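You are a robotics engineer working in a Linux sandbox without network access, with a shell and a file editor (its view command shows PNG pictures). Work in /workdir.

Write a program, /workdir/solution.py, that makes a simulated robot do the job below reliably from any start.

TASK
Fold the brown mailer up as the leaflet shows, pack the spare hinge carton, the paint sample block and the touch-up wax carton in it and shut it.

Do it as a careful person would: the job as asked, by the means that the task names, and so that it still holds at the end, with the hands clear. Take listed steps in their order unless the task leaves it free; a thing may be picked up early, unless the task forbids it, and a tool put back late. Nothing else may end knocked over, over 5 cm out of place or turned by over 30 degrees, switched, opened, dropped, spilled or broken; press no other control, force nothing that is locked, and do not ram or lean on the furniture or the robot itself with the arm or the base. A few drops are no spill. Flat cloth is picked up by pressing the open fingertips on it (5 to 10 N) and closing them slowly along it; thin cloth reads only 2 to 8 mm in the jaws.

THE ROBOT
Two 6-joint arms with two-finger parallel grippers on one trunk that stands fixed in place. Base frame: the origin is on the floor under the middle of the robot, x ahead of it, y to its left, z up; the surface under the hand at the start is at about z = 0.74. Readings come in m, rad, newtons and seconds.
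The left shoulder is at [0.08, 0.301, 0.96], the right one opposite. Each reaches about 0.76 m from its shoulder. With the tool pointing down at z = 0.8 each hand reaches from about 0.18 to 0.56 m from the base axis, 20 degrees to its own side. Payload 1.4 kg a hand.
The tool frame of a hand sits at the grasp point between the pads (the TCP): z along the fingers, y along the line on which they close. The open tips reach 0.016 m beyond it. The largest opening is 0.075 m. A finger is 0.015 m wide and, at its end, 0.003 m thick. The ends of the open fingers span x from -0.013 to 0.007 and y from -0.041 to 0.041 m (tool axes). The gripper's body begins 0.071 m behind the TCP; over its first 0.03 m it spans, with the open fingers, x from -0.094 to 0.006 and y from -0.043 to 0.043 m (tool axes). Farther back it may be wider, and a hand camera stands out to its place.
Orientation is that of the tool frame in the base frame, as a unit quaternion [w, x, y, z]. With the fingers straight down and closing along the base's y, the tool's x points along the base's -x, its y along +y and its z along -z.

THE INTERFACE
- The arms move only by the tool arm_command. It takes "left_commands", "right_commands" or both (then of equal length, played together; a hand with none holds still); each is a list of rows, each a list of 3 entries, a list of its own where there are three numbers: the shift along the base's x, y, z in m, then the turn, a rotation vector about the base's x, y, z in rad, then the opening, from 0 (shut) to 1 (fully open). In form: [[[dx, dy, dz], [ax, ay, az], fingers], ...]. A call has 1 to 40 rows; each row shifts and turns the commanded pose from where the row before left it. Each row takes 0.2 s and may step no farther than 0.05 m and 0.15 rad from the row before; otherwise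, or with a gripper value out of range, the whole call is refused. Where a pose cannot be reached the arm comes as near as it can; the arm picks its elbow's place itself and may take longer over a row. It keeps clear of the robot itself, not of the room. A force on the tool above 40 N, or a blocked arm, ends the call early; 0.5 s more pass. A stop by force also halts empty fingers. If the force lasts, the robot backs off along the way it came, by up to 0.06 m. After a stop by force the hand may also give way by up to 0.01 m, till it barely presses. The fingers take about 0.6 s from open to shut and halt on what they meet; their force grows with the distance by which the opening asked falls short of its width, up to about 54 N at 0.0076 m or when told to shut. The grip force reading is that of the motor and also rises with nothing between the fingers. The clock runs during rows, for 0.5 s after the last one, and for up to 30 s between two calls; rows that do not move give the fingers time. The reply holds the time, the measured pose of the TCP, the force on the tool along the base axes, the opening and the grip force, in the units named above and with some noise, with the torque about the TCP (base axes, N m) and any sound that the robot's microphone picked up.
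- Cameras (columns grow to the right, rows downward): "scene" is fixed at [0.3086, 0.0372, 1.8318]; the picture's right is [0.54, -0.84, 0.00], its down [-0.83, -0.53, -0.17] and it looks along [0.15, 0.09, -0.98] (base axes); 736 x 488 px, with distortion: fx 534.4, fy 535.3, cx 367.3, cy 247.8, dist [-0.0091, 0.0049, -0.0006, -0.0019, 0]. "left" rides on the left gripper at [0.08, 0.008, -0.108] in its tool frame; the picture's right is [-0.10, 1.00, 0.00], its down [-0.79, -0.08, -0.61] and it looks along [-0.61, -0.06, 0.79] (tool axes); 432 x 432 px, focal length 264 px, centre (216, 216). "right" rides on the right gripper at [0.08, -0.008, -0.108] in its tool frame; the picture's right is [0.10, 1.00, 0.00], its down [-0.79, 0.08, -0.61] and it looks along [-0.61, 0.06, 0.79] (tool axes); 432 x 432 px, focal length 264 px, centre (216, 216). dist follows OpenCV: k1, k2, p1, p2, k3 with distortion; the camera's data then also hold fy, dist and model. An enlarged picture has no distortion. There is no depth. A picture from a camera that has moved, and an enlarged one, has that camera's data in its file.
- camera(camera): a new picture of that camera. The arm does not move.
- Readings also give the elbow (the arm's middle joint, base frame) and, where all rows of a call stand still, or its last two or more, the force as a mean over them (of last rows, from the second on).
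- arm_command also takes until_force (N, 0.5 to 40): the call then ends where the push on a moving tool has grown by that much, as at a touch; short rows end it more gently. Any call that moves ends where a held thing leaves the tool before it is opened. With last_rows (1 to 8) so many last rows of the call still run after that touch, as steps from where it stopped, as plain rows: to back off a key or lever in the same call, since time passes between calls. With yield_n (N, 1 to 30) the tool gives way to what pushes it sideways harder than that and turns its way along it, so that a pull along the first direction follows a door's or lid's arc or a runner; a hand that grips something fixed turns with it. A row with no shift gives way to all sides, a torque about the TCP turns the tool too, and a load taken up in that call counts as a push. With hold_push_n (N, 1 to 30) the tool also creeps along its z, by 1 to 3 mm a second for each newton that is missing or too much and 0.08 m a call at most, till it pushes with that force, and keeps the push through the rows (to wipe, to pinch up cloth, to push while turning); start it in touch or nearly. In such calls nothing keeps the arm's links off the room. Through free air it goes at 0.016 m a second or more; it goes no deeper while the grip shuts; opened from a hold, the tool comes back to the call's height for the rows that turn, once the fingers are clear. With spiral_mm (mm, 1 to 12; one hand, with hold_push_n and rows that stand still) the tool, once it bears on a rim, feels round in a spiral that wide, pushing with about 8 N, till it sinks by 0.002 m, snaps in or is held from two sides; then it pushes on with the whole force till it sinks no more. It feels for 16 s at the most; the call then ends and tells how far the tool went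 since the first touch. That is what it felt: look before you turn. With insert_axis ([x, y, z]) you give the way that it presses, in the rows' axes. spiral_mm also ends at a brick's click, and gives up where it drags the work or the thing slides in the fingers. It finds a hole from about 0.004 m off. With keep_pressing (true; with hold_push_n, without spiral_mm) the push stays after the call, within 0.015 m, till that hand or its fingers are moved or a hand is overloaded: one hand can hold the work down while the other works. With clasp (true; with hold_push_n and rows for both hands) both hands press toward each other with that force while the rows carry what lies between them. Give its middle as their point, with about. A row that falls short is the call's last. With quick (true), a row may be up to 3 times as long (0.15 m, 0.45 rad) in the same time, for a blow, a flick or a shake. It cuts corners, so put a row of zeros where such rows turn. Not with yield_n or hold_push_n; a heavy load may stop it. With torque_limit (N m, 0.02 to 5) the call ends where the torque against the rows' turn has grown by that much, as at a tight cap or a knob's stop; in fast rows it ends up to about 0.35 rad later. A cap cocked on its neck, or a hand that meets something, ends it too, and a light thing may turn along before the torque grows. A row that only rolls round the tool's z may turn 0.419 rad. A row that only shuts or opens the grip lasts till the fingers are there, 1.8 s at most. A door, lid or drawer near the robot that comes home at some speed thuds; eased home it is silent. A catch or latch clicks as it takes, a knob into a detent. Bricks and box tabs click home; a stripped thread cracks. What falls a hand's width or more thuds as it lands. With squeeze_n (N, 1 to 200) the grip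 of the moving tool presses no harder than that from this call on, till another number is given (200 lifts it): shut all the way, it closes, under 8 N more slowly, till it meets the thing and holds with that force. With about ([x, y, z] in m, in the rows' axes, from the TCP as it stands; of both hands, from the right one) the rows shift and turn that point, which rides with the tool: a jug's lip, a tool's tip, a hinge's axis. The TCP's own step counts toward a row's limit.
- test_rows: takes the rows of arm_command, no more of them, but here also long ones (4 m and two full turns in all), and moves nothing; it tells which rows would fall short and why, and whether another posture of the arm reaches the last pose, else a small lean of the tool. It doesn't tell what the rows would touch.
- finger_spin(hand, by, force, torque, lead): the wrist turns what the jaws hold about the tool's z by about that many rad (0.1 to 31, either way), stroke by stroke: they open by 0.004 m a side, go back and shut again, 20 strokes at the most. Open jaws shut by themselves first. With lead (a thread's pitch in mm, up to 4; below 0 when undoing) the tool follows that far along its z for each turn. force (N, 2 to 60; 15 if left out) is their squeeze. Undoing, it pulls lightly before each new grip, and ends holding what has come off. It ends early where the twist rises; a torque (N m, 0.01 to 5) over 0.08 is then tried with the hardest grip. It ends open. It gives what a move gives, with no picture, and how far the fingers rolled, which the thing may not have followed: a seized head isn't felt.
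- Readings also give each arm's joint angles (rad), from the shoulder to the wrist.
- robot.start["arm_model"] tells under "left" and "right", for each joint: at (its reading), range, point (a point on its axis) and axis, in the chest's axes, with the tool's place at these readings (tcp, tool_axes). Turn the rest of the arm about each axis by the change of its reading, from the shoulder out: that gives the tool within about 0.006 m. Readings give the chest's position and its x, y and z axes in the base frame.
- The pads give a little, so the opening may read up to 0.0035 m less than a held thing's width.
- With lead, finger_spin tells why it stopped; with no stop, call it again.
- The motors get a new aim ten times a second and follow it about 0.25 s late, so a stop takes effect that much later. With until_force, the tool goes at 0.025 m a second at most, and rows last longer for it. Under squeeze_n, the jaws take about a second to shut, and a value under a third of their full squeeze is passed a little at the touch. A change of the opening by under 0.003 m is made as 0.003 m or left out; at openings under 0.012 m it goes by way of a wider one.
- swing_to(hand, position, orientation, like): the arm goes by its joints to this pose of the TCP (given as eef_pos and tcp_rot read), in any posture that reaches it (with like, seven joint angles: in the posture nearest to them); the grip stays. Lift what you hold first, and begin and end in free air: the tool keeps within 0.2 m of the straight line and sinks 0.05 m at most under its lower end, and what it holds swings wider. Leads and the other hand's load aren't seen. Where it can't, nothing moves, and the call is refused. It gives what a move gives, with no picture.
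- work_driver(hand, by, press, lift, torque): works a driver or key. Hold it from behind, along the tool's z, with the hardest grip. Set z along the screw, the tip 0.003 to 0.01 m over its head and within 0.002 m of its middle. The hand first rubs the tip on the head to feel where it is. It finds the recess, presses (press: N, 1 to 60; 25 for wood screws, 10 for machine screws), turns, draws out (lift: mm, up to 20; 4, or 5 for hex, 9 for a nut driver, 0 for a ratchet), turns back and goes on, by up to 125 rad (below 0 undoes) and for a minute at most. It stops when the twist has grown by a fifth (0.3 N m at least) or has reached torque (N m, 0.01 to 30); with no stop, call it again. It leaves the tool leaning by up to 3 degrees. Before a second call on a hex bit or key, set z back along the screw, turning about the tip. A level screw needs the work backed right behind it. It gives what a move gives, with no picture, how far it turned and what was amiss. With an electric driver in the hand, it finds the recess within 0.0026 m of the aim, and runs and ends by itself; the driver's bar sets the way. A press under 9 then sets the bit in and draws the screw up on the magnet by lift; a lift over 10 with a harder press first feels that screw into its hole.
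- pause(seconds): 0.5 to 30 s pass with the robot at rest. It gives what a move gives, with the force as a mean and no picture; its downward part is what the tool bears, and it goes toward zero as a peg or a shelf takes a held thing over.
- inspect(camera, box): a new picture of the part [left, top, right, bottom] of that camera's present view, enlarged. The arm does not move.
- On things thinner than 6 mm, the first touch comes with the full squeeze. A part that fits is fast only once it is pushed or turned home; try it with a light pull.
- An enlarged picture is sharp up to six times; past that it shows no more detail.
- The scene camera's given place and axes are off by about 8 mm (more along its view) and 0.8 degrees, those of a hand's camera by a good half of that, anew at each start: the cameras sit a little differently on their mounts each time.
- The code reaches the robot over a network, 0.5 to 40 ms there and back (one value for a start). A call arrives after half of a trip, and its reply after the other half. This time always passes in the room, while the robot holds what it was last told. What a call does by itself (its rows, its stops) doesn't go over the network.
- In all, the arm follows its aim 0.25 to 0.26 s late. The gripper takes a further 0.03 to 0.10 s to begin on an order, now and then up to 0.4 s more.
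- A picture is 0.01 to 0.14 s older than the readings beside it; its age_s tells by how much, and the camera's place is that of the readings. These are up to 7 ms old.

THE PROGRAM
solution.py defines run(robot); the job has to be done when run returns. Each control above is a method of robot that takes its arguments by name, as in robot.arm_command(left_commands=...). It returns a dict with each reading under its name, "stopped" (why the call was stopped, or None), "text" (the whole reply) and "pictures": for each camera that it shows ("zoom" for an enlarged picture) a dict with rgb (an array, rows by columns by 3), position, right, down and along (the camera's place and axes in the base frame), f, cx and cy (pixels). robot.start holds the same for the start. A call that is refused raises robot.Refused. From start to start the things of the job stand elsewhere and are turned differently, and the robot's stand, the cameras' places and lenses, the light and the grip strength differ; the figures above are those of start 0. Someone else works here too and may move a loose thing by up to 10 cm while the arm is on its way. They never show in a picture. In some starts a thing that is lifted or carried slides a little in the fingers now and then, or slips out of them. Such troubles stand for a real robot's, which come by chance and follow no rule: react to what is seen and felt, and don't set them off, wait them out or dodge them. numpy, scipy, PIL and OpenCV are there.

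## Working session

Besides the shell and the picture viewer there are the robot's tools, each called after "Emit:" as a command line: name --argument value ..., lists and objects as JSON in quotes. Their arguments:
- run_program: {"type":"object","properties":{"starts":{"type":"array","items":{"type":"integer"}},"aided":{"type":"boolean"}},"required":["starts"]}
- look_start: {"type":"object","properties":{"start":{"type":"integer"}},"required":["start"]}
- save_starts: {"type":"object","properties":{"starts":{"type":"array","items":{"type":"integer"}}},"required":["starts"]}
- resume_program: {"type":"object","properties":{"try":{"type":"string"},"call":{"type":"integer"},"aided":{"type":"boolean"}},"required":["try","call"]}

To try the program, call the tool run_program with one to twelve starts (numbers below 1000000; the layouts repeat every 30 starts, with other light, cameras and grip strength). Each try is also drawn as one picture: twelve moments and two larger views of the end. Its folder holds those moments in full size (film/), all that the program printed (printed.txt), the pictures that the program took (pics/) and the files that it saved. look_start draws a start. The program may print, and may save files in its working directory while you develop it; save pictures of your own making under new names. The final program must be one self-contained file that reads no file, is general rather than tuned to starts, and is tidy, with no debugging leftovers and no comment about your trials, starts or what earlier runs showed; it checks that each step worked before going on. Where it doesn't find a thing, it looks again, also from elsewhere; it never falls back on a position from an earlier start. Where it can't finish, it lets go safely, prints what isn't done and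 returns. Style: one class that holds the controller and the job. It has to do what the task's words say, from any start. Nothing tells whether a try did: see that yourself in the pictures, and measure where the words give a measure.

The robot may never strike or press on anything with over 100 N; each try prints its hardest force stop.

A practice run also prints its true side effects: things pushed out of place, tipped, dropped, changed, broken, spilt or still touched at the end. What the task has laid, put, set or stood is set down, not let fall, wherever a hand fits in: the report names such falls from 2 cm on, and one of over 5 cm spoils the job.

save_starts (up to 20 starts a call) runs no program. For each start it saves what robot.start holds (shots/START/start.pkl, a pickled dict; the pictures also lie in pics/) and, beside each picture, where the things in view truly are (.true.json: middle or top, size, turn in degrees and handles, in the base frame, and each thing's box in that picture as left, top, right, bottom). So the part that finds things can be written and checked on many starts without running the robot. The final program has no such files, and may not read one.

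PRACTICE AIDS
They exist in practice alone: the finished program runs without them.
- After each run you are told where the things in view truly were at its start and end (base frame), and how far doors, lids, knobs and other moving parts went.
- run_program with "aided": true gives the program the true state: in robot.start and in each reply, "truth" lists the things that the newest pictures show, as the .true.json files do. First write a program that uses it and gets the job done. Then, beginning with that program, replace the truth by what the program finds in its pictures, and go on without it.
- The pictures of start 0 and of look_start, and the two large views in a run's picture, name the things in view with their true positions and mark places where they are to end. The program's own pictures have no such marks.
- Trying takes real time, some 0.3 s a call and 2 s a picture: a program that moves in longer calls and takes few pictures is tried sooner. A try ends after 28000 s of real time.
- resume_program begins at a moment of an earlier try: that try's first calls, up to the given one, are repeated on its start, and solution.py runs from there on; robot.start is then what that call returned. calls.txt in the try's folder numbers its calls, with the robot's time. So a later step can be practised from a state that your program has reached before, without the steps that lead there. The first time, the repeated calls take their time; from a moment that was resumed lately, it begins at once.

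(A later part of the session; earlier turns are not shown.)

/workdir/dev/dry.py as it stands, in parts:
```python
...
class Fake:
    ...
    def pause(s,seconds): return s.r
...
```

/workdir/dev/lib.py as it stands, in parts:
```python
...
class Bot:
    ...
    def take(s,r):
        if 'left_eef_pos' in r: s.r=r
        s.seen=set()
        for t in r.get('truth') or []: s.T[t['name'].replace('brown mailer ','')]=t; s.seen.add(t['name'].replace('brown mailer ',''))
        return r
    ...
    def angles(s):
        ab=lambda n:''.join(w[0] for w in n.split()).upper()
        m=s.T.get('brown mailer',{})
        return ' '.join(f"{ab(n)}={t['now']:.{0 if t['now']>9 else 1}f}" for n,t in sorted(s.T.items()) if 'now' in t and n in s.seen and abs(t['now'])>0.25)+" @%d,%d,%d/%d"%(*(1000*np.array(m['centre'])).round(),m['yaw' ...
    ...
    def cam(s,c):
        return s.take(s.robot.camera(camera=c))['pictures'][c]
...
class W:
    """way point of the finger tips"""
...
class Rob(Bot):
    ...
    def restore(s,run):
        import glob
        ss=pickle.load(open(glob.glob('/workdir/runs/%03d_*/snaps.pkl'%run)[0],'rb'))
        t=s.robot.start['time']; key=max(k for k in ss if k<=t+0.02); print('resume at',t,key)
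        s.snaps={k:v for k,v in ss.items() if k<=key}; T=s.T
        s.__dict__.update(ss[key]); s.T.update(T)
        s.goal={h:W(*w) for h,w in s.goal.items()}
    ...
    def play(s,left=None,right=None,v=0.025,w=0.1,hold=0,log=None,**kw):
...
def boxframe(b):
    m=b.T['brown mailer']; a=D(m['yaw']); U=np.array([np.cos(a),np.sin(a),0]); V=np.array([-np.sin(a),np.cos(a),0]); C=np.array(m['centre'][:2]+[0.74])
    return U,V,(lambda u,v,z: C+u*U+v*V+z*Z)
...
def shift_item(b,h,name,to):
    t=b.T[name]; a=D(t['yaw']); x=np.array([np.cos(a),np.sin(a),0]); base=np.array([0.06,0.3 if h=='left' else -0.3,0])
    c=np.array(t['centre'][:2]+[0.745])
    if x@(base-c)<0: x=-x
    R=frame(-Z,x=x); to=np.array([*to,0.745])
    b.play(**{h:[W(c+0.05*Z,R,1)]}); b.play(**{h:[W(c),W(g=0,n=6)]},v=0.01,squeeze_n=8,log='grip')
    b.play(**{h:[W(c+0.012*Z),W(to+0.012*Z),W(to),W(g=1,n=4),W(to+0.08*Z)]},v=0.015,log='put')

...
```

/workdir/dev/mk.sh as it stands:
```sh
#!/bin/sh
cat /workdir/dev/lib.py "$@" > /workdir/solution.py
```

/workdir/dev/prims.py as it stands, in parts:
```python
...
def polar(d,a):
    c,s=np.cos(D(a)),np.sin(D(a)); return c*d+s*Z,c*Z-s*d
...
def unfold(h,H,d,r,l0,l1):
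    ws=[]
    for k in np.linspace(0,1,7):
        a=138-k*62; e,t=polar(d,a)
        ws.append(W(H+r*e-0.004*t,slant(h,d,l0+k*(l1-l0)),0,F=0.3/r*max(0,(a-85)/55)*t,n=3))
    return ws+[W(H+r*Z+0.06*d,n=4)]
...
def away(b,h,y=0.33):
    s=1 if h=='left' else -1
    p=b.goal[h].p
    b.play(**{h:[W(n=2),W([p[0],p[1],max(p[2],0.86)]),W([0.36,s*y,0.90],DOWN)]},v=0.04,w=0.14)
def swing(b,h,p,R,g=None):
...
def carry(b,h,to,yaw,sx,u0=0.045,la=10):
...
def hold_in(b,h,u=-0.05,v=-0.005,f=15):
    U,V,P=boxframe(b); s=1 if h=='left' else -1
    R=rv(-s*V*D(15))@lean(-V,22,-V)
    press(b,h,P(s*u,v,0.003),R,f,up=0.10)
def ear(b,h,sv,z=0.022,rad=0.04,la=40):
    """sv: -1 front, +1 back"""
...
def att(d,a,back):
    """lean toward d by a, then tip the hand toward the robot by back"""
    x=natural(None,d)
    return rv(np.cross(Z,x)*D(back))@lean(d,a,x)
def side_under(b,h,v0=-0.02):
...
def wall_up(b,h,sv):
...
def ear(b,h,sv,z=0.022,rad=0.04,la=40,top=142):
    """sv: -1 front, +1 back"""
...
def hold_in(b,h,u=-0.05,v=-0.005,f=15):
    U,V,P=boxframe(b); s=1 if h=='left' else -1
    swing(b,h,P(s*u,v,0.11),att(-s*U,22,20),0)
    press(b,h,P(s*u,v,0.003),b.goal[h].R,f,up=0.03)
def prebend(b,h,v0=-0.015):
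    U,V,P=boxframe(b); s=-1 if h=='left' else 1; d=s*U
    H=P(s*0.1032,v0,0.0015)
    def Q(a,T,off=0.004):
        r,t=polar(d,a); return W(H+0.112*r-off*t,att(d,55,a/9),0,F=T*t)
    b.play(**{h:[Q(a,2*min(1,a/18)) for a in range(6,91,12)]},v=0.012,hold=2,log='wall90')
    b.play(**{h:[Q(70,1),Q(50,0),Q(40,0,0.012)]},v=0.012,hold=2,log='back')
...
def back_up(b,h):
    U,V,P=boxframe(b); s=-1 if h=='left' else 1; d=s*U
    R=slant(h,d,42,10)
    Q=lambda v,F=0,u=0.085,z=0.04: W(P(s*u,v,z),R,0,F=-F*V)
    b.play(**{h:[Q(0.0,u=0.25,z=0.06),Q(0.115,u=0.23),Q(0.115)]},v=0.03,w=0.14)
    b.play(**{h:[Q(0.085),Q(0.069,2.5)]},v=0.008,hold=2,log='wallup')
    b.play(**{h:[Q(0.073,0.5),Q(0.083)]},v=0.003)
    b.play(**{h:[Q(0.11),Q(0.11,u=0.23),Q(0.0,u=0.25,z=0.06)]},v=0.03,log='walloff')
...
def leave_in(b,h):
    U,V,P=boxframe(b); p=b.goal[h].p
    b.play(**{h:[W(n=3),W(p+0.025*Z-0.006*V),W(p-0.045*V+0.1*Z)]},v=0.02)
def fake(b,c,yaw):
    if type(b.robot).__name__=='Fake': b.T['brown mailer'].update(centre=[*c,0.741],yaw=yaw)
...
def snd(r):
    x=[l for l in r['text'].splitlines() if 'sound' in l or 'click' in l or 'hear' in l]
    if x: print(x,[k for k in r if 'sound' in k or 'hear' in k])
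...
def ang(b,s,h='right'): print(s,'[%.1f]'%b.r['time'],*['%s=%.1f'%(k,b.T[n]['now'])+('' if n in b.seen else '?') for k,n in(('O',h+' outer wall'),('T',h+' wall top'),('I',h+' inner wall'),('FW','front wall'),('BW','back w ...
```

```bash
cd /workdir; for r in 063 064 071 072 073 074; do echo "== $r"; cut -c1-210 runs/${r}_start16/printed.txt; done
```

```text
== 063
resume at 380.5 380.5
light[382.2] r: e[-18  15  -7] F[-4  5 26] w9.5 BW=85 LBE=63 LFE=69 LLW=1.3 LOW=0.3 RFE=90 RIW=110 ROW=90 RWT=70 @433,0,741/-86
    right outer wall=89.9 right wall top=70.5 right inner wall=109.5 front wall=91.3 back wall=85.0 right front ear=89.6 right back ear=89.6
rock[383.9] r: e[-17  21  -3] F[-4 -1 27] w9.5 BW=85 LBE=63 LFE=69 LLW=1.3 LOW=0.3 RFE=90 RIW=110 ROW=90 RWT=70 @433,0,741/-86
    right outer wall=89.9 right wall top=70.5 right inner wall=109.5 front wall=91.3 back wall=85.0 right front ear=89.6 right back ear=89.6
rock[385.7] r: e[-17  16  -6] F[-7  3 25] w9.4 BW=85 LBE=63 LFE=69 LLW=1.3 LOW=0.3 RFE=90 RIW=109 ROW=90 RWT=71 @433,0,741/-86
    right outer wall=89.9 right wall top=70.6 right inner wall=109.4 front wall=91.3 back wall=85.0 right front ear=89.6 right back ear=89.6
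rock[387.4] r: e[-19  11  -9] F[-6 11 26] w9.4 BW=85 LBE=63 LFE=69 LLW=1.3 LOW=0.3 RFE=90 RIW=109 ROW=90 RWT=71 @433,0,741/-86
    right outer wall=89.9 right wall top=70.7 right inner wall=109.3 front wall=91.3 back wall=85.0 right front ear=89.6 right back ear=89.6
rock[389.1] r: e[-19  15  -7] F[-6  4 26] w9.4 BW=85 LBE=63 LFE=69 LLW=1.3 LOW=0.3 RFE=90 RIW=109 ROW=90 RWT=71 @433,0,741/-86
    right outer wall=89.9 right wall top=70.8 right inner wall=109.3 front wall=91.3 back wall=85.0 right front ear=89.6 right back ear=89.6
lift[390.9] l: e[-8  4 -9] F[ 2  1 11] BW=85 LBE=63 LFE=69 LLW=1.3 LOW=0.3 RFE=90 RIW=109 ROW=90 RWT=71 @433,0,741/-86
    right outer wall=89.9 right wall top=70.8 right inner wall=109.3 front wall=91.3 back wall=85.0 right front ear=89.6 right back ear=89.6
lift[392.6] l: e[-7  2 -7] F[ 1  0 -2] BW=85 LBE=63 LFE=69 LLW=1.3 LOW=0.3 RFE=90 RIW=108 ROW=90 RWT=72 @433,0,743/-86 t1
    right outer wall=89.9 right wall top=71.6 right inner wall=108.5 front wall=91.3 back wall=85.0 right front ear=89.6 right back ear=89.6
lift[394.4] l: e[ 1  1 -2] F[ 0  0 -2] BW=85 LBE=63 LFE=69 LLW=1.3 LOW=0.3 RFE=90 RIW=107 ROW=90 RWT=73 @434,-1,744/-86 t1
    right outer wall=89.9 right wall top=72.7 right inner wall=107.4 front wall=91.3 back wall=85.0 right front ear=89.6 right back ear=89.6
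rock[396.1] r: e[-17  18  -5] F[-4 -3 26] w8.8 BW=85 LBE=63 LFE=69 LLW=1.3 LOW=0.3 RFE=90 RIW=107 ROW=90 RWT=73 @434,-1,744/-86 t2
    right outer wall=89.9 right wall top=73.3 right inner wall=106.9 front wall=91.3 back wall=85.0 right front ear=89.6 right back ear=89.6
rock[397.8] r: e[-18  11  -8] F[-6  6 26] w8.8 BW=85 LBE=63 LFE=69 LLW=1.3 LOW=0.3 RFE=90 RIW=106 ROW=90 RWT=75 @434,-1,746/-86 t3
    right outer wall=89.9 right wall top=74.6 right inner wall=105.6 front wall=91.3 back wall=85.0 right front ear=89.6 right back ear=89.6
rock[399.6] r: e[-18  14  -7] F[-4  2 26] w8.7 BW=85 LBE=63 LFE=69 LLW=1.3 LOW=0.3 RFE=90 RIW=105 ROW=90 RWT=76 @434,-1,747/-86 t3
    right outer wall=89.8 right wall top=75.6 right inner wall=104.6 front wall=91.3 back wall=84.9 right front ear=89.6 right back ear=89.6
== 064
resume at 399.6 399.6
rock 89.8 76.0 104.2 91.1 84.9 3 [-3. -4. 28.] 0.0087 33.3
NOTE {'stopped in row 6 (right hand)': 'the arm was blocked; the commanded pose is now the measured one'}
STOP stopped in row 6 (right hand): the arm was blocked; the commanded pose is now the measured one
halted
== 071
resume at 350.2 350.2
Loff [354.9] O=88.5 T=77.9 I=75.5 FW=87.4 BW=82.9 FE=91.3 BE=89.3 t 0 [-1 -2  1] w36.7 [-12  10  -8]
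w33 [356.8] O=88.7 T=77.9 I=80.7 FW=86.7 BW=83.0 FE=90.6 BE=89.3 t 1 [-3 -2  1] w33.0 [-5  7 -2]
w27 [358.8] O=89.0 T=78.0 I=88.3 FW=85.7 BW=83.1 FE=89.9 BE=89.4 t 0 [-3 -2  2] w26.4 [-5  9 -3]
w22 [360.7] O=90.2 T=75.3 I=94.3 FW=84.1 BW=83.2 FE=89.8 BE=91.4 t 0 [-4 -2  4] w21.1 [-4 12  1]
NOTE {'stopped in row 3 (right hand)': 'the held thing left the tool; the commanded pose is now the measured one'}
STOP stopped in row 3 (right hand): the held thing left the tool; the commanded pose is now the measured one
halted
== 072
resume at 358.8 358.8
above [367.9] O=89.0 T=77.9 I=88.6 FW=85.6 BW=83.2? FE=89.9 BE=89.4 t 0 [-2 -2  1] w26.4 [-5  9 -3]
z72 [369.2] O=89.0 T=77.9 I=88.6 FW=85.6 BW=83.2? FE=89.9 BE=89.4 t 0 [-2 -2  1] w26.4 [-5  9 -3]
z69 [370.6] O=89.0 T=77.9 I=88.6 FW=85.6 BW=83.2? FE=89.9 BE=89.4 t 0 [-2 -3  2] w26.4 [-5  9 -3]
z66 [371.9] O=89.0 T=77.9 I=88.7 FW=85.6 BW=83.2? FE=89.9 BE=89.4 t 0 [-2 -2  1] w26.4 [-5  9 -3]
z63 [373.2] O=89.0 T=77.9 I=88.7 FW=85.6 BW=83.2? FE=89.9 BE=89.4 t 0 [-2 -2  1] w26.4 [-5  9 -3]
z60 [374.6] O=89.0 T=77.9 I=88.7 FW=85.6 BW=83.2? FE=89.9 BE=89.4 t 0 [-2 -2  3] w26.4 [-5  9 -3]
w22 [376.5] O=89.3 T=75.8 I=95.0 FW=84.1 BW=83.2? FE=89.8 BE=89.5 t 0 [1 3 0] w21.1 [-3  9 -3]
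w18 [378.5] O=89.5 T=71.4 I=102.6 FW=84.0 BW=83.2? FE=89.5 BE=89.5 t 0 [ 2  2 -1] w16.7 [-3  9 -3]
w14 [380.4] O=89.8 T=69.5 I=107.7 FW=84.0 BW=83.2? FE=89.5 BE=89.6 t 0 [ 2  3 -1] w12.9 [-4  9 -3]
w8 [382.5] O=90.3 T=68.4 I=111.6 FW=83.9 BW=83.2? FE=89.9 BE=89.9 t 0 [2 3 0] w8.7 [-4 12 -3]
free [384.7] O=87.9 T=60.3 I=88.2 FW=83.9 BW=83.2? FE=89.5 BE=89.2 t 0 [ 2  2 -2] w44.9 [-4  5 -3]
== 073
resume at 366.5 366.5
w24 [368.2] O=88.9 T=71.1 I=93.3 FW=91.3 BW=89.0? FE=90.2 BE=89.5 t 0 [ 3  3 -2] w24.1 [-10   8  -4]
lean [370.4] O=89.1 T=72.1 I=95.5 FW=91.3? BW=91.3 FE=90.2 BE=89.5 t 0 [0 1 2] w24.1 [-10   7  -4]
palm3 [371.9] O=88.9 T=74.9 I=90.5 FW=91.3? BW=91.2 FE=89.7 BE=89.5 t 0 [-7 -1 13] w24.0 [1 8 8]
palm10 [373.4] O=88.9 T=75.1 I=90.2 FW=91.3? BW=91.2 FE=89.6 BE=89.5 t 0 [-8  0 20] w24.0 [0 8 5]
palm20 [375.0] O=88.9 T=75.4 I=89.9 FW=91.3? BW=91.2 FE=89.5 BE=89.5 t 0 [-7  1 27] w24.0 [-4  9  0]
(held-stop at 4 of 7 )
Traceback (most recent call last):
  File "solution.py", line 165, in run
    try: main(robot)
         ~~~~^^^^^^^
  File "solution.py", line 552, in main
    snd(b.play(right=[Q(0.02,48,w,-20*Z,n=5)],hold=2,squeeze_n=30)); ang(b,'w%d'%(w*1000))
        ~~~~~~^^^^^^^^^^^^^^^^^^^^^^^^^^^^^^^^^^^^^^^^^^^^^^^^^^^^
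  File "solution.py", line 157, in play
    r=s.go(**cm,v=0.049,w=0.149,hold=hold,**kw)
  File "solution.py", line 75, in go
    r=s.take(s.robot.arm_command(**{h+'_commands':x for h,x in part.items()},**kw))
             ~~~~~~~~~~~~~~~~~~~^^^^^^^^^^^^^^^^^^^^^^^^^^^^^^^^^^^^^^^^^^^^^^^^^^
Refused: row 1 steps farther than a row can; nothing moved
== 074
resume at 358.8 358.8
lean [360.7] O=88.9 T=76.5 I=88.5 FW=84.2 BW=83.1 FE=89.6 BE=89.4? t 2 [0 1 1] w26.4 [-7  1 -5]
palm3 [362.2] O=89.1 T=75.1 I=89.9 FW=91.2 BW=83.0 FE=89.5 BE=89.4? t 0 [-6 -2  9] w26.5 [-1  7  6]
palm20 [363.8] O=89.1 T=75.2 I=89.7 FW=91.2 BW=83.0 FE=89.5 BE=89.4? t 0 [-6 -2 26] w26.5 [-5  9  1]
w10 [364.9] O=90.1 T=71.5 I=101.3 FW=91.0 BW=83.0 FE=89.7 BE=89.4? t 0 [0 4 9] w18.4 [-1 14  5]
shut [367.9] O=90.4 T=68.6 I=109.1 FW=90.9 BW=83.1 FE=91.1 BE=89.4? t 0 [ 1  4 18] w15.0 [-8 13  0]
open [369.9] O=90.4 T=68.8 I=105.4 FW=90.4 BW=83.0 FE=90.6 BE=89.4? t 0 [ 0  2 19] w19.7 [-9 15 -1]
palm28 [371.8] O=90.4 T=68.9 I=105.4 FW=90.4 BW=83.0 FE=91.9 BE=89.4? t 0 [ 0  3 22] w19.6 [-10  15  -3]
free [374.3] O=88.4 T=64.5 I=90.9 FW=87.8 BW=82.9 FE=89.8 BE=89.4? t 0 [0 2 0] w44.5 [ 1 10  8]
```

View /workdir/start0/pics/000_scene.png

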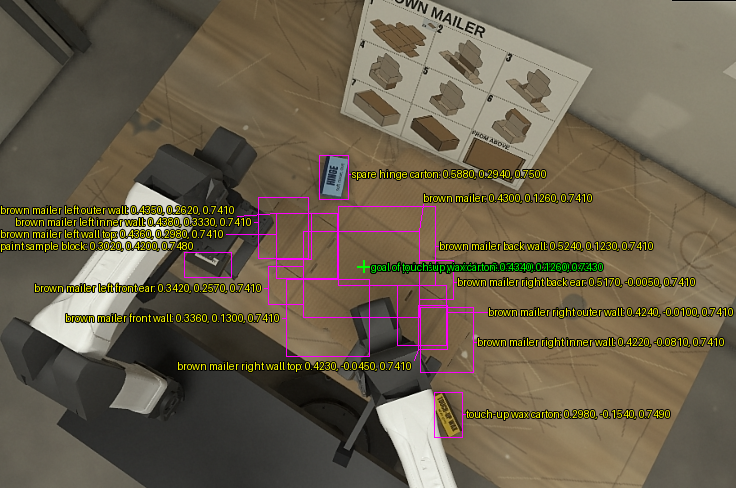

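```bash
cd /workdir; grep -E "(FW|BW)=1[345][0-9]" runs/0[2-4]*/printed.txt | cut -c1-230 | tail -32
```

```text
runs/040_start16/printed.txt:sweep[66.4] r: e[ -9   0 -10] F[ 1 -5  6] BW=8.1 FW=135 LFE=-1.3 L=12 RFE=-1.3 @428,-71,741/0
runs/040_start16/printed.txt:round[73.3] l: e[-6 -1 -6] F[0 0 1] BW=8.1 FW=134 LFE=-1.4 L=12 RFE=-1.4 TF=1.1 @428,-67,741/0
runs/040_start16/printed.txt:sweep[76.8] l: e[1 7 7] F[ 0 10  4] BW=12 FW=138 LFE=-3.6 L=22 RFE=-3.6 TF=-3.3 @430,-73,741/-1
runs/040_start16/printed.txt:sweep[81.4] l: e[ 0 -2  4] F[-4  3  1] BW=65 FW=137 LFE=-5.1 LOW=1.5 L=28 RFE=-5.1 TF=-1.2 @428,-66,749/0 t7
runs/040_start16/printed.txt:sweep[83.5] l: e[ 0 -4  5] F[-3  3  2] BW=101 FW=133 LFE=-1.2 LOW=0.7 L=28 RFE=-1.2 TF=-1.2 @428,-65,741/0
runs/040_start16/printed.txt:sweep[85.6] l: e[-1 -6  4] F[-4  3  2] BW=130 FW=133 LFE=-1.2 LOW=0.3 L=26 RFE=-1.2 TF=-1.2 @428,-65,741/0
runs/041_start16/printed.txt:sweep[65.5] r: e[-11   1  -8] F[ 0 -3  5] BW=8.1 FW=135 LFE=-0.7 L=12 RFE=-0.7 @428,-71,741/0
runs/041_start16/printed.txt:down[67.0] r: e[-12   0 -13] F[ 1 -3 10] BW=8.1 FW=138 LFE=-5.2 L=12 RFE=-5.2 @428,-71,741/0
runs/041_start16/printed.txt:round[73.9] l: e[-7  0 -5] F[1 0 2] BW=8.1 FW=140 LFE=-7.2 L=12 RFE=-7.2 TF=1.1 @428,-71,741/0
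runs/041_start16/printed.txt:sweep[78.2] l: e[12 19  6] F[-3 16  6] FW=143 LFE=-13.3 L=18 RFE=-13.3 TF=0.8 @434,-85,741/-2
runs/041_start16/printed.txt:sweep[81.7] l: e[ -3 -12  13] F[-2  1  2] BW=5.0 FW=145 LFE=-21.1 L=12 RFE=-21.1 TF=64 @434,-82,741/-8
runs/041_start16/printed.txt:sweep[83.7] l: e[ -4 -12   4] F[-2  1  0] BW=5.0 FW=145 LFE=-20.2 L=12 RFE=-20.2 @434,-82,741/-8
runs/042_start16/printed.txt:round[73.2] l: e[-6  1 -2] F[-3 -2  1] BW=8.1 FW=140 LFE=-7.2 L=12 RFE=-7.2 TF=1.1 @428,-71,741/0
runs/042_start16/printed.txt:sweep[77.5] l: e[-2  0 -2] F[ 2  2 -3] BW=20 FW=140 LFE=-7.7 L=21 RFE=-7.7 TF=1.1 @429,-71,741/0
runs/042_start16/printed.txt:sweep[80.2] l: e[-1  2  0] F[-2  3  2] BW=25 FW=140 LFE=-8.0 L=25 RFE=-8.0 TF=1.0 @429,-71,741/0
runs/042_start16/printed.txt:sweep[83.8] l: e[-1 -7 11] F[-2  4  2] BW=82 FW=140 LFE=-8.3 L=17 RFE=-8.3 TF=1.0 @429,-71,741/0
runs/042_start16/printed.txt:sweep[85.7] l: e[  5 -15  12] F[0 2 1] BW=110 FW=140 LFE=-8.5 L=17 TF=1.0 @428,-71,741/0
runs/043_start16/printed.txt:sweep[84.0] l: e[ -8  -3 -14] F[-2  5  1] BW=64 FW=140 LFE=-8.9 L=14 RFE=-8.9 TF=0.9 @428,-71,741/0
runs/043_start16/printed.txt:sweep[85.9] l: e[  5 -11   7] F[-2  3  3] BW=110 FW=140 LFE=-9.3 L=14 TF=0.9 @428,-71,741/0
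runs/043_start16/printed.txt:sweep[87.6] l: e[ 2 -7  0] F[-3  3  5] BW=135 FW=140 LBE=-0.6 LFE=-9.3 L=14 RBE=-0.5 TF=0.9 @428,-71,741/0
runs/043_start16/printed.txt:down[89.1] l: e[ 1 -3 -7] F[-1  3  8] BW=137 FW=141 LBE=-2.7 LFE=-9.3 L=14 RBE=-2.7 TF=0.9 @428,-71,741/0
runs/043_start16/printed.txt:BW=138 FW=141 LBE=-5.3 LFE=-9.3 L=14 RBE=-5.3 TF=0.9 @428,-71,741/0
```

```bash
cd /workdir; for f in h5 h11 h12 h13; do echo "# ---- $f"; cat dev/$f.py; done; tail -12 runs/043_start16/calls.txt | cut -c1-120; for r in 044 046 051 052 053 054 070; do echo == $r; cut -c1-170 runs/${r}_start16/printed.txt | grep -v "^IK" | tail -22; done
```

```text
# ---- h5
def main(robot):
    b=Rob(robot); b.restore(53); U,V,P=boxframe(b); L,R='left','right'
    square(b,L,(0.395,-0.01)); expect(b,FW=90)
    back_up(b,R); expect(b,"ROW RWT RIW",BW=83)
    roll4(b,R,v0=-0.012,back=38)
    b.cam(R)
    b.zoom(P(0,0.0,0),0.3); print(b.angles())
# ---- h11
def main(robot):
    b=Rob(robot); b.restore(63); U,V,P=boxframe(b); L,R='left','right'; h=R; d=U
    expect(b,"ROW RWT RIW RFE RBE L",FW=90,BW=90,L=-22)
    def ang(s): print(s,*['%.1f'%(b.T[n]['now']) for n in('right outer wall','right wall top','right inner wall','front wall','back wall')],b.T['brown mailer']['tilt'],b.force(R).round(),b.r['right_gripper_width'],b.r['right_grasp_force'])
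    p=b.goal[L].p; b.play(left=[W(p+0.06*Z)])
    for k in(-7,7,-7,7,-7,7,0):
        snd(b.play(right=[W(F=-24*Z+k*d,n=5)],hold=1)); ang('rock')
    snd(b.play(right=[W(g=0.2,F=-24*Z,n=5)],hold=3)); ang('open')
    for k in(-5,5,0):
        snd(b.play(right=[W(F=-24*Z+k*d,n=5)],hold=1)); ang('rock')
    snd(b.play(right=[W(n=3),W(g=0.6,n=4)],v=0.015,hold=2)); ang('free')
    b.cam(L); b.zoom(P(0.05,0,0.03),0.12)
# ---- h12
def main(robot):
    b=Rob(robot); b.restore(58); U,V,P=boxframe(b); L,R='left','right'
    expect(b,"ROW RWT RIW RFE RBE LFE LBE L",FW=90,BW=90,L=-22)
    for k in range(5):
        g=b.goal[L]
        b.play(left=[W(g.p+0.003*V,rv(-U*D(2.5))@g.R,F=g.F,n=4)],hold=1); b.cam(L)
        fw,bw=b.T['front wall']['now'],b.T['back wall']['now']; print(k,fw,bw,'back wall' in b.seen)
        if bw>88: break
    roll4(b,R)
    b.zoom(P(0,0.0,0),0.3); print(b.angles())
# ---- h13
def main(robot):
    b=Rob(robot); b.restore(54); U,V,P=boxframe(b); L,R='left','right'; d=U; h=R
    expect(b,"ROW RWT RIW RFE RBE LFE LBE FW",FW=90,BW=83)
    def G(uo,z,w,la,F=(0,0,0),back=30,v0=0.0,n=None):
        "outer finger bears on the wall's top"
        R=att(d,la,back); y=R[:,1]*np.sign(R[:,1]@d)
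        return W(P(s*(uo+max(0,(0.066-z)*np.tan(D(-la)))),v0,z)-y*w/2,R,w/0.075,F=F,n=n)
    s=1
    p=b.goal[L].p; b.play(left=[W(g=0.4,F=b.goal[L].F,n=4)],hold=1); b.play(left=[W(p-0.018*U+0.012*Z,n=3),W(p+0.05*Z-0.025*U),W(p+0.08*Z-0.15*U+0.03*V)],v=0.02); ang(b,'Loff')
    for z,w,la in((0.028,0.033,-3),(0.024,0.027,-5),(0.02,0.022,-6),(0.02,0.018,-6),(0.02,0.0145,-6),(0.02,0.008,-6)):
        snd(b.play(right=[G(0.105,z,w,la,-2*Z-1*d,n=5)],hold=2,squeeze_n=10)); ang(b,'w%.0f'%(w*1000))
    snd(b.play(right=[W(g=0.6,n=6)],hold=2)); ang(b,'free')
32 80.2 s arm_command
33 84.0 s arm_command
34 85.9 s arm_command
35 87.6 s arm_command
36 89.1 s arm_command
37 99.7 s pause
38 99.7 s camera
39 105.7 s arm_command
40 105.7 s camera
41 105.7 s camera
42 105.7 s inspect
43 105.8 s camera
== 044
resume at 105.7 105.7
grip[119.6] r: e[-1  0 -2] F[1 0 3] w29.2 BW=82 FW=84 LBE=-1.2 LFE=-1.2 L=14 RFE=-1.2 @429,-67,741/1
put[125.1] r: e[ 1 -3  1] F[ 0  0 -1] BW=82 FW=84 LBE=-1.2 LFE=-1.2 L=14 RFE=-1.2 TF=0.9 @429,-67,741/1
pinch[134.1] r: e[-3  5 -3] F[-1 -1  2] w2.7 BW=80 FW=83 LFE=-1.0 L=14 RBE=-1.1 RFE=-1.2 @435,-65,741/-4
carried[138.6] r: e[2 2 0] F[4 1 0] w2.7 BW=74 FW=87 LFE=-1.0 L=13 RBE=-1.1 RFE=-1.2 @427,-33,742/-59
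free[140.9] r: e[ 1  1 -3] F[ 0  0 -2] BW=74 FW=84 LFE=-1.0 L=13 RBE=-1.1 RFE=-1.2 TF=0.9 @428,-33,742/-59
BW=74 FW=84 LFE=-1.0 L=13 RBE=-1.1 RFE=-1.2 TF=0.9 @428,-33,742/-59
pinch[153.4] r: e[ 2  2 -1] F[ 0 -1  3] w2.6 BW=73 FW=88 LFE=-1.0 L=13 RBE=-1.1 RFE=-1.2 @423,-39,741/-63
carried[156.8] r: e[0 5 2] F[-3 -3  1] w2.6 BW=73 FW=88 LFE=-1.0 LOW=1.2 L=13 RBE=-1.1 RFE=-1.2 @421,-3,744/-93 t1
free[159.1] r: e[ 2  2 -2] F[ 0  0 -2] BW=73 FW=84 LFE=-1.0 L=13 RBE=-1.1 RFE=-1.2 TF=0.9 @421,-3,741/-94
LFE=-1.0 LOW=0.5 RBE=-1.1 RFE=-1.2 @421,-3,741/-94
hold[167.6] l: e[-9  4 -3] F[-2  2 22] BW=73 FW=84 LBE=-1.1 LFE=-1.0 LOW=0.5 L=13 RFE=-1.2 @421,-3,741/-94
NOTE {'right hand out of reach, approached as far as the arm can': "row 11 (row 11: the arm would meet the robot's body; short by 0.017 m and 0.0 rad)"}
STOP None
halted
== 046
resume at 167.6 167.6
ear90[174.2] r: e[-4  4  0] F[-3 -2  2] BW=73 FW=88 LBE=-1.1 LFE=-1.0 LOW=0.5 RBE=-1.0 RFE=79 @421,-3,741/-94
ear140[176.6] r: e[-18   2  -6] F[ 4 -1 -1] BW=73 FW=71 LBE=-1.1 LFE=-1.0 LOW=0.5 RBE=-1.0 RFE=172 @421,-3,741/-94
earoff[190.0] r: e[-1  1 -1] F[-1  1 -2] BW=73 FW=71 LBE=-1.1 LFE=-1.0 LOW=0.5 RBE=-1.0 RFE=103 @421,-3,741/-94
ear90[196.5] r: e[-7  6 -4] F[ 3 -1 -2] BW=82 FW=71 LBE=-1.1 LFE=-1.0 LOW=0.5 RBE=86 RFE=103 @421,-3,741/-94
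ear140[198.9] r: e[ 9 -4 -3] F[-4 -4  1] BW=70 FW=71 LBE=-1.1 LFE=-1.0 LOW=0.4 RBE=134 RFE=103 @423,-2,741/-92
earoff[212.4] r: e[ 0  1 -1] F[ 0  1 -2] BW=66 FW=71 LBE=-1.1 LFE=-1.0 LOW=0.4 RBE=84 RFE=103 @424,-2,741/-92
in z0=1.3[219.5] r: e[-4  3  1] F[-3 -7 -1] BW=66 FW=71 LBE=-1.1 LFE=-1.0 LOW=0.4 RBE=84 RFE=103 @424,-2,741/-92
a15[221.6] r: e[-4  3 -1] F[-1 -8 -2] BW=66 FW=71 LBE=-1.1 LFE=-1.0 LOW=0.4 RBE=84 RFE=103 RIW=5.1 ROW=2.0 RWT=5.2 @424,-2,741/-92
a30[223.6] r: e[-4  3 -1] F[-1 -9  0] BW=66 FW=71 LBE=-1.1 LFE=-1.0 LOW=0.4 RBE=84 RFE=103 RIW=14 RWT=14 @424,-2,741/-92
a45[225.5] r: e[-6 37  0] F[ 0  0 -2] BW=66 FW=71 LBE=-1.1 LFE=-1.0 LOW=0.4 RBE=84 RFE=103 RIW=1.1 ROW=0.4 RWT=-1.4 @424,-2,741/-92
off[227.6] r: e[-2  3 -1] F[3 1 0] BW=66 FW=71 LBE=-1.1 LFE=-1.0 LOW=0.4 RFE=103 RIW=1.1 ROW=0.4 RWT=-1.4 @424,-2,741/-92
BW=66 FW=71 LBE=-1.1 LFE=-1.0 LOW=0.4 RFE=103 RIW=1.1 ROW=0.4 RWT=-1.4 @424,-2,741/-92
== 051
ear120[256.6] l: e[-1 -1 -3] F[ 4  0 -2] BW=71 FW=77 LBE=108 LFE=82 LOW=0.4 RBE=78 RFE=77 @424,-2,741/-92
ear140[257.9] l: e[ 3  7 -5] F[0 2 0] BW=69 FW=77 LBE=123 LFE=82 LLW=0.8 LOW=0.4 RBE=78 RFE=77 @424,-2,741/-92
ear140[258.8] l: e[ 9 12 -5] F[ 3  3 -1] BW=69 FW=77 LBE=126 LFE=82 LLW=1.9 LOW=0.4 RBE=78 RFE=77 @424,-2,741/-92
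earoff[272.3] l: e[-3  2 -2] F[ 0  1 -2] BW=69 FW=77 LBE=74 LFE=82 LOW=0.4 RBE=78 RFE=76 @424,-2,741/-92
pinch[288.0] l: e[0 0 0] F[0 0 3] w2.7 BW=69 FW=84 LBE=74 LFE=82 LLW=1.3 L=13 RBE=78 RFE=84 @416,1,741/-89
up[289.9] l: e[ 0  2 -2] F[ 0  0 -2] w2.7 BW=69 FW=72 LBE=74 LFE=82 LLW=1.3 L=13 RBE=78 RFE=84 @425,0,757/-88 t13
under[294.8] r: e[-6  0 -9] F[ 4 -2 -3] BW=69 FW=72 LBE=74 LFE=82 RBE=78 RFE=84 ROW=0.8 @425,3,757/-88 t14
down[297.8] l: e[ 2  0 -3] F[ 0  2 -2] BW=69 FW=74 LBE=74 LFE=82 RBE=78 RFE=84 RIW=0.4 ROW=1.9 RWT=0.6 @425,4,752/-88 t10
hold[304.2] l: e[-13   5  -5] F[ 0  2 21] BW=70 FW=77 LBE=74 LFE=82 LOW=0.8 RFE=84 RIW=2.5 ROW=6.1 RWT=2.9 @424,5,741/-88
wall90[308.3] r: e[-3  5  1] F[ 4 -2 -1] BW=70 FW=77 LBE=74 LFE=82 LOW=0.8 RBE=86 RFE=87 RIW=6.9 ROW=82 RWT=7.6 @424,5,741/-88
back[311.5] r: e[-1  1  1] F[-4  2  1] BW=70 FW=77 LBE=74 LFE=82 LOW=0.8 RBE=84 RFE=87 RIW=1.4 ROW=39 RWT=1.4 @424,5,741/-88
onears[319.5] l: e[-6  4  1] F[ 1  1 10] LBE=69 LFE=80 LLW=1.3 LOW=0.7 RBE=84 RFE=87 RIW=1.4 ROW=39 RWT=1.4 @425,4,742/-88
closed[322.5] l: e[-2  4  0] F[ 2  1 19] LBE=71 LFE=80 LLW=1.3 RBE=84 RFE=88 RIW=1.4 ROW=39 RWT=1.4 @425,4,742/-88
wall90[326.4] r: e[-6  1 -6] F[ 4 -2 -1] LBE=71 LFE=80 LLW=1.3 LOW=0.3 RBE=88 RFE=89 RIW=2.8 ROW=82 RWT=3.6 @424,4,742/-88
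over[330.2] r: e[-9 11 -2] F[-3 -3  4] FW=92 LBE=71 LFE=80 LLW=1.3 RBE=95 RFE=90 RIW=24 ROW=90 RWT=63 @424,4,741/-88
open[332.9] r: e[-10   3 -10] F[3 1 2] LBE=71 LFE=80 LLW=1.3 RBE=84 RFE=90 RIW=12 ROW=49 RWT=69 @424,4,741/-88
down[336.3] r: e[-15 -27   5] F[-2 -4 16] LBE=71 LFE=80 LLW=1.3 RBE=84 RFE=88 RIW=0.6 ROW=36 RWT=59 @424,4,741/-88
pinch[339.0] r: e[-13 -19  20] F[-2  0 20] w57.5 LBE=71 LFE=80 LLW=1.3 RBE=84 RFE=88 RIW=-4.5 ROW=35 RWT=64 @424,4,741/-88
[] []
NOTE {'stopped in row 10 (right hand)': 'the held thing left the tool; the commanded pose is now the measured one'}
STOP stopped in row 10 (right hand): the held thing left the tool; the commanded pose is now the measured one
halted
== 052
resume at 311.5 311.5
wallup[317.1] r: e[-11   1   1] F[-8 -2  3] BW=70 FW=92 LBE=74 LFE=82 LOW=0.3 RBE=84 RFE=88 RIW=1.4 ROW=38 RWT=1.3 @424,5,741/-88
walloff[321.6] r: e[2 2 1] F[-2  0  1] BW=70 FW=84 LBE=74 LFE=82 LOW=0.3 L=13 RFE=88 RIW=1.4 RWT=1.3 @424,5,741/-88
earpinch[331.2] l: e[ 0 -1 -2] F[-2  1  1] w2.6 BW=68 FW=84 LBE=59 LFE=82 LIW=0.3 LLW=1.3 LOW=0.6 LWT=0.6 L=13 RFE=88 RIW=1.0 @471,-15,742/-65
eardown[333.9] l: e[-6  5 -7] F[ 4 -1  6] w2.7 BW=78 FW=84 LBE=56 LFE=82 LIW=0.3 LLW=-2.7 LOW=4.7 LWT=0.6 L=10 RFE=88 RIW=1.0 @473,-13,750/-61 t5
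halted
== 053
resume at 311.5 311.5
pinch[323.3] l: e[ 0 -2 -2] F[ 0 -1  4] w2.7 FW=80 LBE=74 LFE=82 LOW=0.4 RBE=83 RFE=87 RIW=1.3 ROW=38 RWT=1.3 @426,10,742/-82
front[325.4] l: e[-1  0 -3] F[-3  2  9] w2.9 BW=70 FW=90 LBE=74 LFE=82 LOW=0.4 RBE=83 RFE=87 RIW=1.3 ROW=38 RWT=1.3 @426,10,742/-82
halted
== 054
resume at 325.4 325.4
square[327.8] l: e[-2  4 -2] F[ 3 -2  7] w2.7 FW=89 LBE=74 LFE=82 RBE=83 RFE=87 RIW=1.3 ROW=42 RWT=1.4 @394,-6,742/-91
wallup[332.8] r: e[-5 -2 -3] F[ 6 -2 -1] BW=89 FW=89 LBE=74 LFE=82 RBE=84 RFE=87 RIW=1.3 RLW=1.1 ROW=37 RWT=1.3 @392,-7,742/-92
walloff[337.1] r: e[-2  0  0] F[ 2 -1 -1] BW=82 FW=89 LBE=74 LFE=82 LLW=1.3 RIW=1.3 ROW=37 RWT=1.3 @392,-7,742/-92
wall90[342.4] r: e[-7  4 -1] F[ 3 -2 -1] FW=89 LBE=74 LFE=82 RBE=89 RFE=89 RIW=3.2 RLW=1.1 ROW=85 RWT=3.9 @392,-7,742/-92
over[344.9] r: e[-10   6  -2] F[ 1 -1  5] FW=89 LBE=74 LFE=82 RBE=91 RFE=91 RIW=32 RLW=1.1 ROW=90 RWT=52 @392,-7,741/-92
down[348.1] r: e[-2 14  1] F[-1 -4  4] BW=82 FW=89 LBE=74 LFE=82 RBE=94 RFE=97 RIW=58 RLW=1.1 ROW=90 RWT=75 @392,-6,741/-92
down2[350.2] r: e[-9 14 -6] F[-1 -2  2] BW=83 FW=89 LBE=74 LFE=82 RBE=89 RFE=92 RIW=75 ROW=88 RWT=78 @392,-6,742/-92
pinch[353.9] r: e[-9 11 -3] F[1 5 1] w9.2 BW=83 FW=88 LBE=74 LFE=82 RBE=90 RFE=90 RIW=110 ROW=90 RWT=70 @392,-7,742/-92
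[] []
NOTE {'right hand out of reach, approached as far as the arm can': "row 3 (row 3: the arm would meet the robot's body; short by 0.004 m and 0.017 rad)"}
STOP None
halted
== 070
resume at 350.2 350.2
NOTE {'left hand out of reach, approached as far as the arm can': 'row 2 (row 2: the arm would meet the other arm; short by 0.009 m and 0.0 rad)'}
STOP None
halted
```

```bash
cd /workdir; cat > dev/j1.py <<'EOF'
def main(robot):
    b=Rob(robot); b.restore(43); U,V,P=boxframe(b); L,F='left','right'; u0=-0.035
    HB=P(u0,0.0615,0.0015); HF=P(u0,-0.0615,0.0015)
    for f in(14,18,22,26):
        b.play(left=W(F=-f*Z-0.3*f*V,n=3),right=W(F=-f*Z+0.3*f*V,n=3),hold=5,log='down%d'%f)
        if min(b.T['front wall']['now'],b.T['back wall']['now'])>146: break
    b.take(robot.pause(seconds=10)); print(b.angles())
    b.cam('left'); b.cam('right')
    b.play(left=unfold(L,HB,V,0.05,45,60),right=unfold(F,HF,-V,0.05,65,60),hold=2,log='away')
    b.cam('scene'); print(b.angles())
    print(b.T['front wall']['now'],b.T['back wall']['now'])
EOF
sh dev/mk.sh dev/prims.py dev/j1.py
```

```text
(no output)
```

Emit:
resume_program --try "043_start16" --call 36 --aided true

```text
start 16: the program ran to its end; ended at 114 s after 9 calls; force stops 0; side effects: none; picture: runs/075_start16/film.png
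truly, at the start (base frame, m): brown mailer middle [0.429, -0.071, 0.741], turned 0.0 degrees; spare hinge carton middle [0.408, 0.501, 0.75], turned -63.0 degrees; brown mailer inside top [0.429, -0.067, 0.743], turned 0.0 degrees; paint sample block middle [0.252, 0.528, 0.748], turned -93.0 degrees; touch-up wax carton middle [0.399, -0.301, 0.749], turned 15.0 degrees; brown mailer left wall top middle [0.257, -0.071, 0.741], turned to 0.0 degrees (shut 90.0, open 0.0); brown mailer left outer wall middle [0.293, -0.071, 0.741], turned to 0.0 degrees (shut 90.0, open 0.0); brown mailer left inner wall middle [0.222, -0.071, 0.741], turned to 0.0 degrees (shut 90.0, open 0.0); brown mailer left back ear middle [0.301, 0.021, 0.741], turned to 0.0 degrees (shut 90.0, open 0.0); brown mailer left front ear middle [0.302, -0.164, 0.741], turned to -0.0 degrees (shut 90.0, open 0.0); brown mailer back wall middle [0.429, 0.023, 0.741], turned to -0.0 degrees (shut 90.0, open 0.0); brown mailer left lid wing middle [0.312, 0.116, 0.741], turned to 0.0 degrees (shut 90.0, open 0.0); brown mailer front wall middle [0.429, -0.165, 0.741], turned to 0.0 degrees (shut 90.0, open 0.0); brown mailer lid middle [0.429, 0.115, 0.741], turned to -0.0 degrees (shut 90.0, open 0.0); brown mailer right outer wall middle [0.565, -0.071, 0.741], turned to 0.0 degrees (shut 90.0, open 0.0); brown mailer right back ear middle [0.556, 0.022, 0.741], turned to 0.0 degrees (shut 90.0, open 0.0)
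truly, at the end (base frame, m): brown mailer middle [0.43, -0.068, 0.741], turned 1.0 degrees; spare hinge carton middle [0.408, 0.501, 0.75], turned -63.0 degrees; paint sample block middle [0.252, 0.528, 0.748], turned -93.0 degrees; touch-up wax carton middle [0.398, -0.298, 0.749], turned 15.0 degrees; brown mailer back wall middle [0.429, -0.006, 0.774], turned to 89.3 degrees (shut 90.0, open 0.0); brown mailer front wall middle [0.43, -0.13, 0.774], turned to 88.3 degrees (shut 90.0, open 0.0); brown mailer lid middle [0.429, -0.014, 0.866], turned to 9.2 degrees (shut 90.0, open 0.0); brown mailer left back ear middle [0.302, -0.001, 0.773], turned to -12.7 degrees (shut 90.0, open 0.0); brown mailer left front ear middle [0.304, -0.138, 0.773], turned to -12.8 degrees (shut 90.0, open 0.0); brown mailer left lid wing middle [0.313, -0.016, 0.867], turned to -0.0 degrees (shut 90.0, open 0.0); brown mailer right front ear middle [0.557, -0.135, 0.773], turned to -12.8 degrees (shut 90.0, open 0.0); brown mailer left outer wall middle [0.294, -0.069, 0.742], turned to 0.0 degrees (shut 90.0, open 0.0); brown mailer tuck flap middle [0.429, -0.028, 0.954], turned to 0.9 degrees (shut 90.0, open 0.0); brown mailer right back ear middle [0.556, 0.002, 0.773], turned to -12.7 degrees (shut 90.0, open 0.0); brown mailer right lid wing middle [0.545, -0.013, 0.867], turned to -0.0 degrees (shut 90.0, open 0.0); brown mailer left wall top middle [0.258, -0.07, 0.742], turned to -0.0 degrees (shut 90.0, open 0.0)
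truly, parts that move: brown mailer left wall top turns from 90 (shut) to 0 (open) degrees: 0 at the start, 0 to 0 on the way, -0 at the end; brown mailer left outer wall turns from 90 (shut) to 0 (open) degrees: 0 at the start, 0 to 0.5 on the way, 0 at the end; brown mailer left inner wall turns from 90 (shut) to 0 (open) degrees: 0 at the start, 0 to 0 on the way, -0 at the end; brown mailer left back ear turns from 90 (shut) to 0 (open) degrees: 0 at the start, -27.8 to 0 on the way, -12.7 at the end; brown mailer left front ear turns from 90 (shut) to 0 (open) degrees: -0 at the start, -27.8 to -0 on the way, -12.8 at the end; brown mailer back wall turns from 90 (shut) to 0 (open) degrees: -0 at the start, -0 to 148 on the way, 89.3 at the end; brown mailer left lid wing turns from 90 (shut) to 0 (open) degrees: 0 at the start, 0 to 0 on the way, -0 at the end; brown mailer front wall turns from 90 (shut) to 0 (open) degrees: 0 at the start, 0 to 148.4 on the way, 88.3 at the end
resume at 89.1 89.1
down14[91.3] l: e[  0  -2 -11] F[ 0  2 10] r: e[-13   0 -17] F[ 1 -3 10] BW=139 FW=141 LBE=-6.1 LFE=-9.3 L=12 RBE=-6.1 TF=0.9 @428,-71,741/0
down18[93.4] l: e[  0  -1 -13] F[-1  2 14] r: e[-14  -1 -19] F[ 1 -3 13] BW=141 FW=142 LBE=-9.4 LFE=-11.6 L=10 RBE=-9.4 TF=0.9 @428,-71,741/0
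down22[95.5] l: e[ -1  -2 -15] F[ 0  2 17] r: e[-15   0 -22] F[ 2 -3 16] BW=143 FW=144 LBE=-13.9 LFE=-15.9 L=7.4 RBE=-13.9 TF=0.9 @428,-71,741/0
down26[97.6] l: e[ -2  -3 -18] F[ 0  3 20] r: e[-16   0 -23] F[ 3 -3 19] BW=145 FW=145 LBE=-19.1 LFE=-19.3 L=4.3 RBE=-19.1 TF=0.9 @428,-71,741/0
BW=148 FW=148 LBE=-27.8 LFE=-27.8 RBE=-27.8 TF=0.9 @428,-71,741/0
away[114.2] l: e[-1  0 -4] F[ 3 -1 -2] r: e[0 0 1] F[-3  1  2] BW=89 FW=88 LBE=-12.7 LFE=-12.8 L=9 RBE=-12.7 RFE=-12.8 TF=0.9 @430,-68,741/1
BW=89 FW=88 LBE=-12.7 LFE=-12.8 L=9 RBE=-12.7 RFE=-12.8 TF=0.9 @430,-68,741/1
88.3 89.3
```

```bash
cd /workdir; cat runs/075_start16/calls.txt | tail -9 | cut -c1-60
cat >> dev/prims.py <<'EOF'
def roll5(b,h,a0=39,v0=-0.005,back=20,w=0.05):
    U,V,P=boxframe(b); s=-1 if h=='left' else 1; d=s*U
    H=P(s*0.1032,v0,0.0015); T=P(s*0.1015,v0,0.067)
    def Q(H,a,rad,la,bk,T,N=0):
        r,t=polar(d,a); R=att(d,la,bk); y=R[:,1]*np.sign(R[:,1]@d)
        return W(H+rad*r-0.004*t+y*w/2,R,w/0.075,F=T*t-N*r)
    def G(uo,z,w,la,F=(0,0,0)):
        R=att(d,la,back); y=R[:,1]*np.sign(R[:,1]@d)
        return W(P(s*uo,v0,z)-y*w/2,R,w/0.075,F=F)
    q=Q(H,a0-4,0.112,45,10,0)
    swing(b,h,q.p+0.05*d+0.08*Z,q.R,q.g)
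    b.play(**{h:[W(q.p+0.05*d,q.R,q.g),q]},v=0.02)
    b.play(**{h:[Q(H,a,0.112,45,10,2*(a-a0)/45,N=1.0*(a-a0)/45) for a in np.linspace(a0,90,7)]},v=0.012,hold=2); ang(b,'wall90',h)
    b.play(**{h:[Q(T,a,0.044,45-(a-90)/5,10+(a-90)*(back-10)/70,2+(a-90)/30) for a in range(100,161,10)]},v=0.008,hold=2); ang(b,'over',h)
    b.play(**{h:[G(0.105,0.055,0.048,28,-4*d-2*Z),G(0.105,0.055,0.042,15,-3*d-4*Z),G(0.105,0.05,0.04,5,-3*d-5*Z)]},v=0.005,w=0.06,hold=2); ang(b,'down',h)
    snd(b.play(**{h:[G(0.105,0.035,0.037,0,-2*d-6*Z)]},v=0.003,hold=2)); ang(b,'down2',h)
EOF
cat > dev/j2.py <<'EOF'
def main(robot):
    b=Rob(robot); b.restore(75); U,V,P=boxframe(b); L,R='left','right'
    away(b,R); away(b,L,0.36)
    shift_item(b,R,'touch-up wax carton',(0.32,-0.45)); away(b,R)
    carry(b,R,(0.42,-0.02),-55,-1); fake(b,(0.42,-0.02),-55)
    p=b.goal[R].p; b.play(right=W(p+[-0.02,-0.07,0.02]))
    carry(b,R,(0.42,0),-90,1); fake(b,(0.42,0),-90)
    away(b,R,0.28); b.cam('scene')
    hold_in(b,L); ear(b,R,-1); ear(b,R,1)
    leave_in(b,L); away(b,L)
    hold_in(b,R); ear(b,L,-1); ear(b,L,1)
    leave_in(b,R); away(b,R)
    side_under(b,R); prebend(b,R)
    p=b.goal[R].p; U,V,P=boxframe(b); b.play(right=W(p+0.04*U+0.03*Z))
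    wall_up(b,R,-1); back_up(b,R)
    roll5(b,R)
EOF
sh dev/mk.sh dev/prims.py dev/j2.py; python3 dev/dry.py 16 114.2 2>&1 | cut -c1-200 | grep -v "^IK~" | tail
```

```text
37 91.3 s arm_command
38 93.4 s arm_command
39 95.5 s arm_command
40 97.6 s arm_command
41 108.2 s pause
42 108.2 s camera
43 108.2 s camera
44 114.2 s arm_command
45 114.2 s camera
  File "/workdir/solution.py", line 574, in main
    roll5(b,R)
    ~~~~~^^^^^
  File "/workdir/solution.py", line 555, in roll5
    b.play(**{h:[Q(H,a,0.112,45,10,2*(a-a0)/45,N=1.0*(a-a0)/45) for a in np.linspace(a0,90,7)]},v=0.012,hold=2); ang(b,'wall90',h)
                                                                                                                 ~~~^^^^^^^^^^^^^^
  File "/workdir/solution.py", line 542, in ang
    def ang(b,s,h='right'): print(s,'[%.1f]'%b.r['time'],*['%s=%.1f'%(k,b.T[n]['now'])+('' if n in b.seen else '?') for k,n in(('O',h+' outer wall'),('T',h+' wall top'),('I',h+' inner wall'),('FW','fr
                                                                        ~~~^^^
KeyError: 'right inner wall'
```

```bash
cd /workdir; sed -i "s/'%s=%.1f'%(k,b.T\[n\]\['now'\])/'%s=%.1f'%(k,b.T.get(n,{'now':0})['now'])/" dev/prims.py; sh dev/mk.sh dev/prims.py dev/j2.py; python3 dev/dry.py 16 114.2 2>&1 | cut -c1-200 | grep -v "^IK~" | tail
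```

```text
97
lines;
| last: ['IK~ roll5:55', 'down2 [301.1']
```

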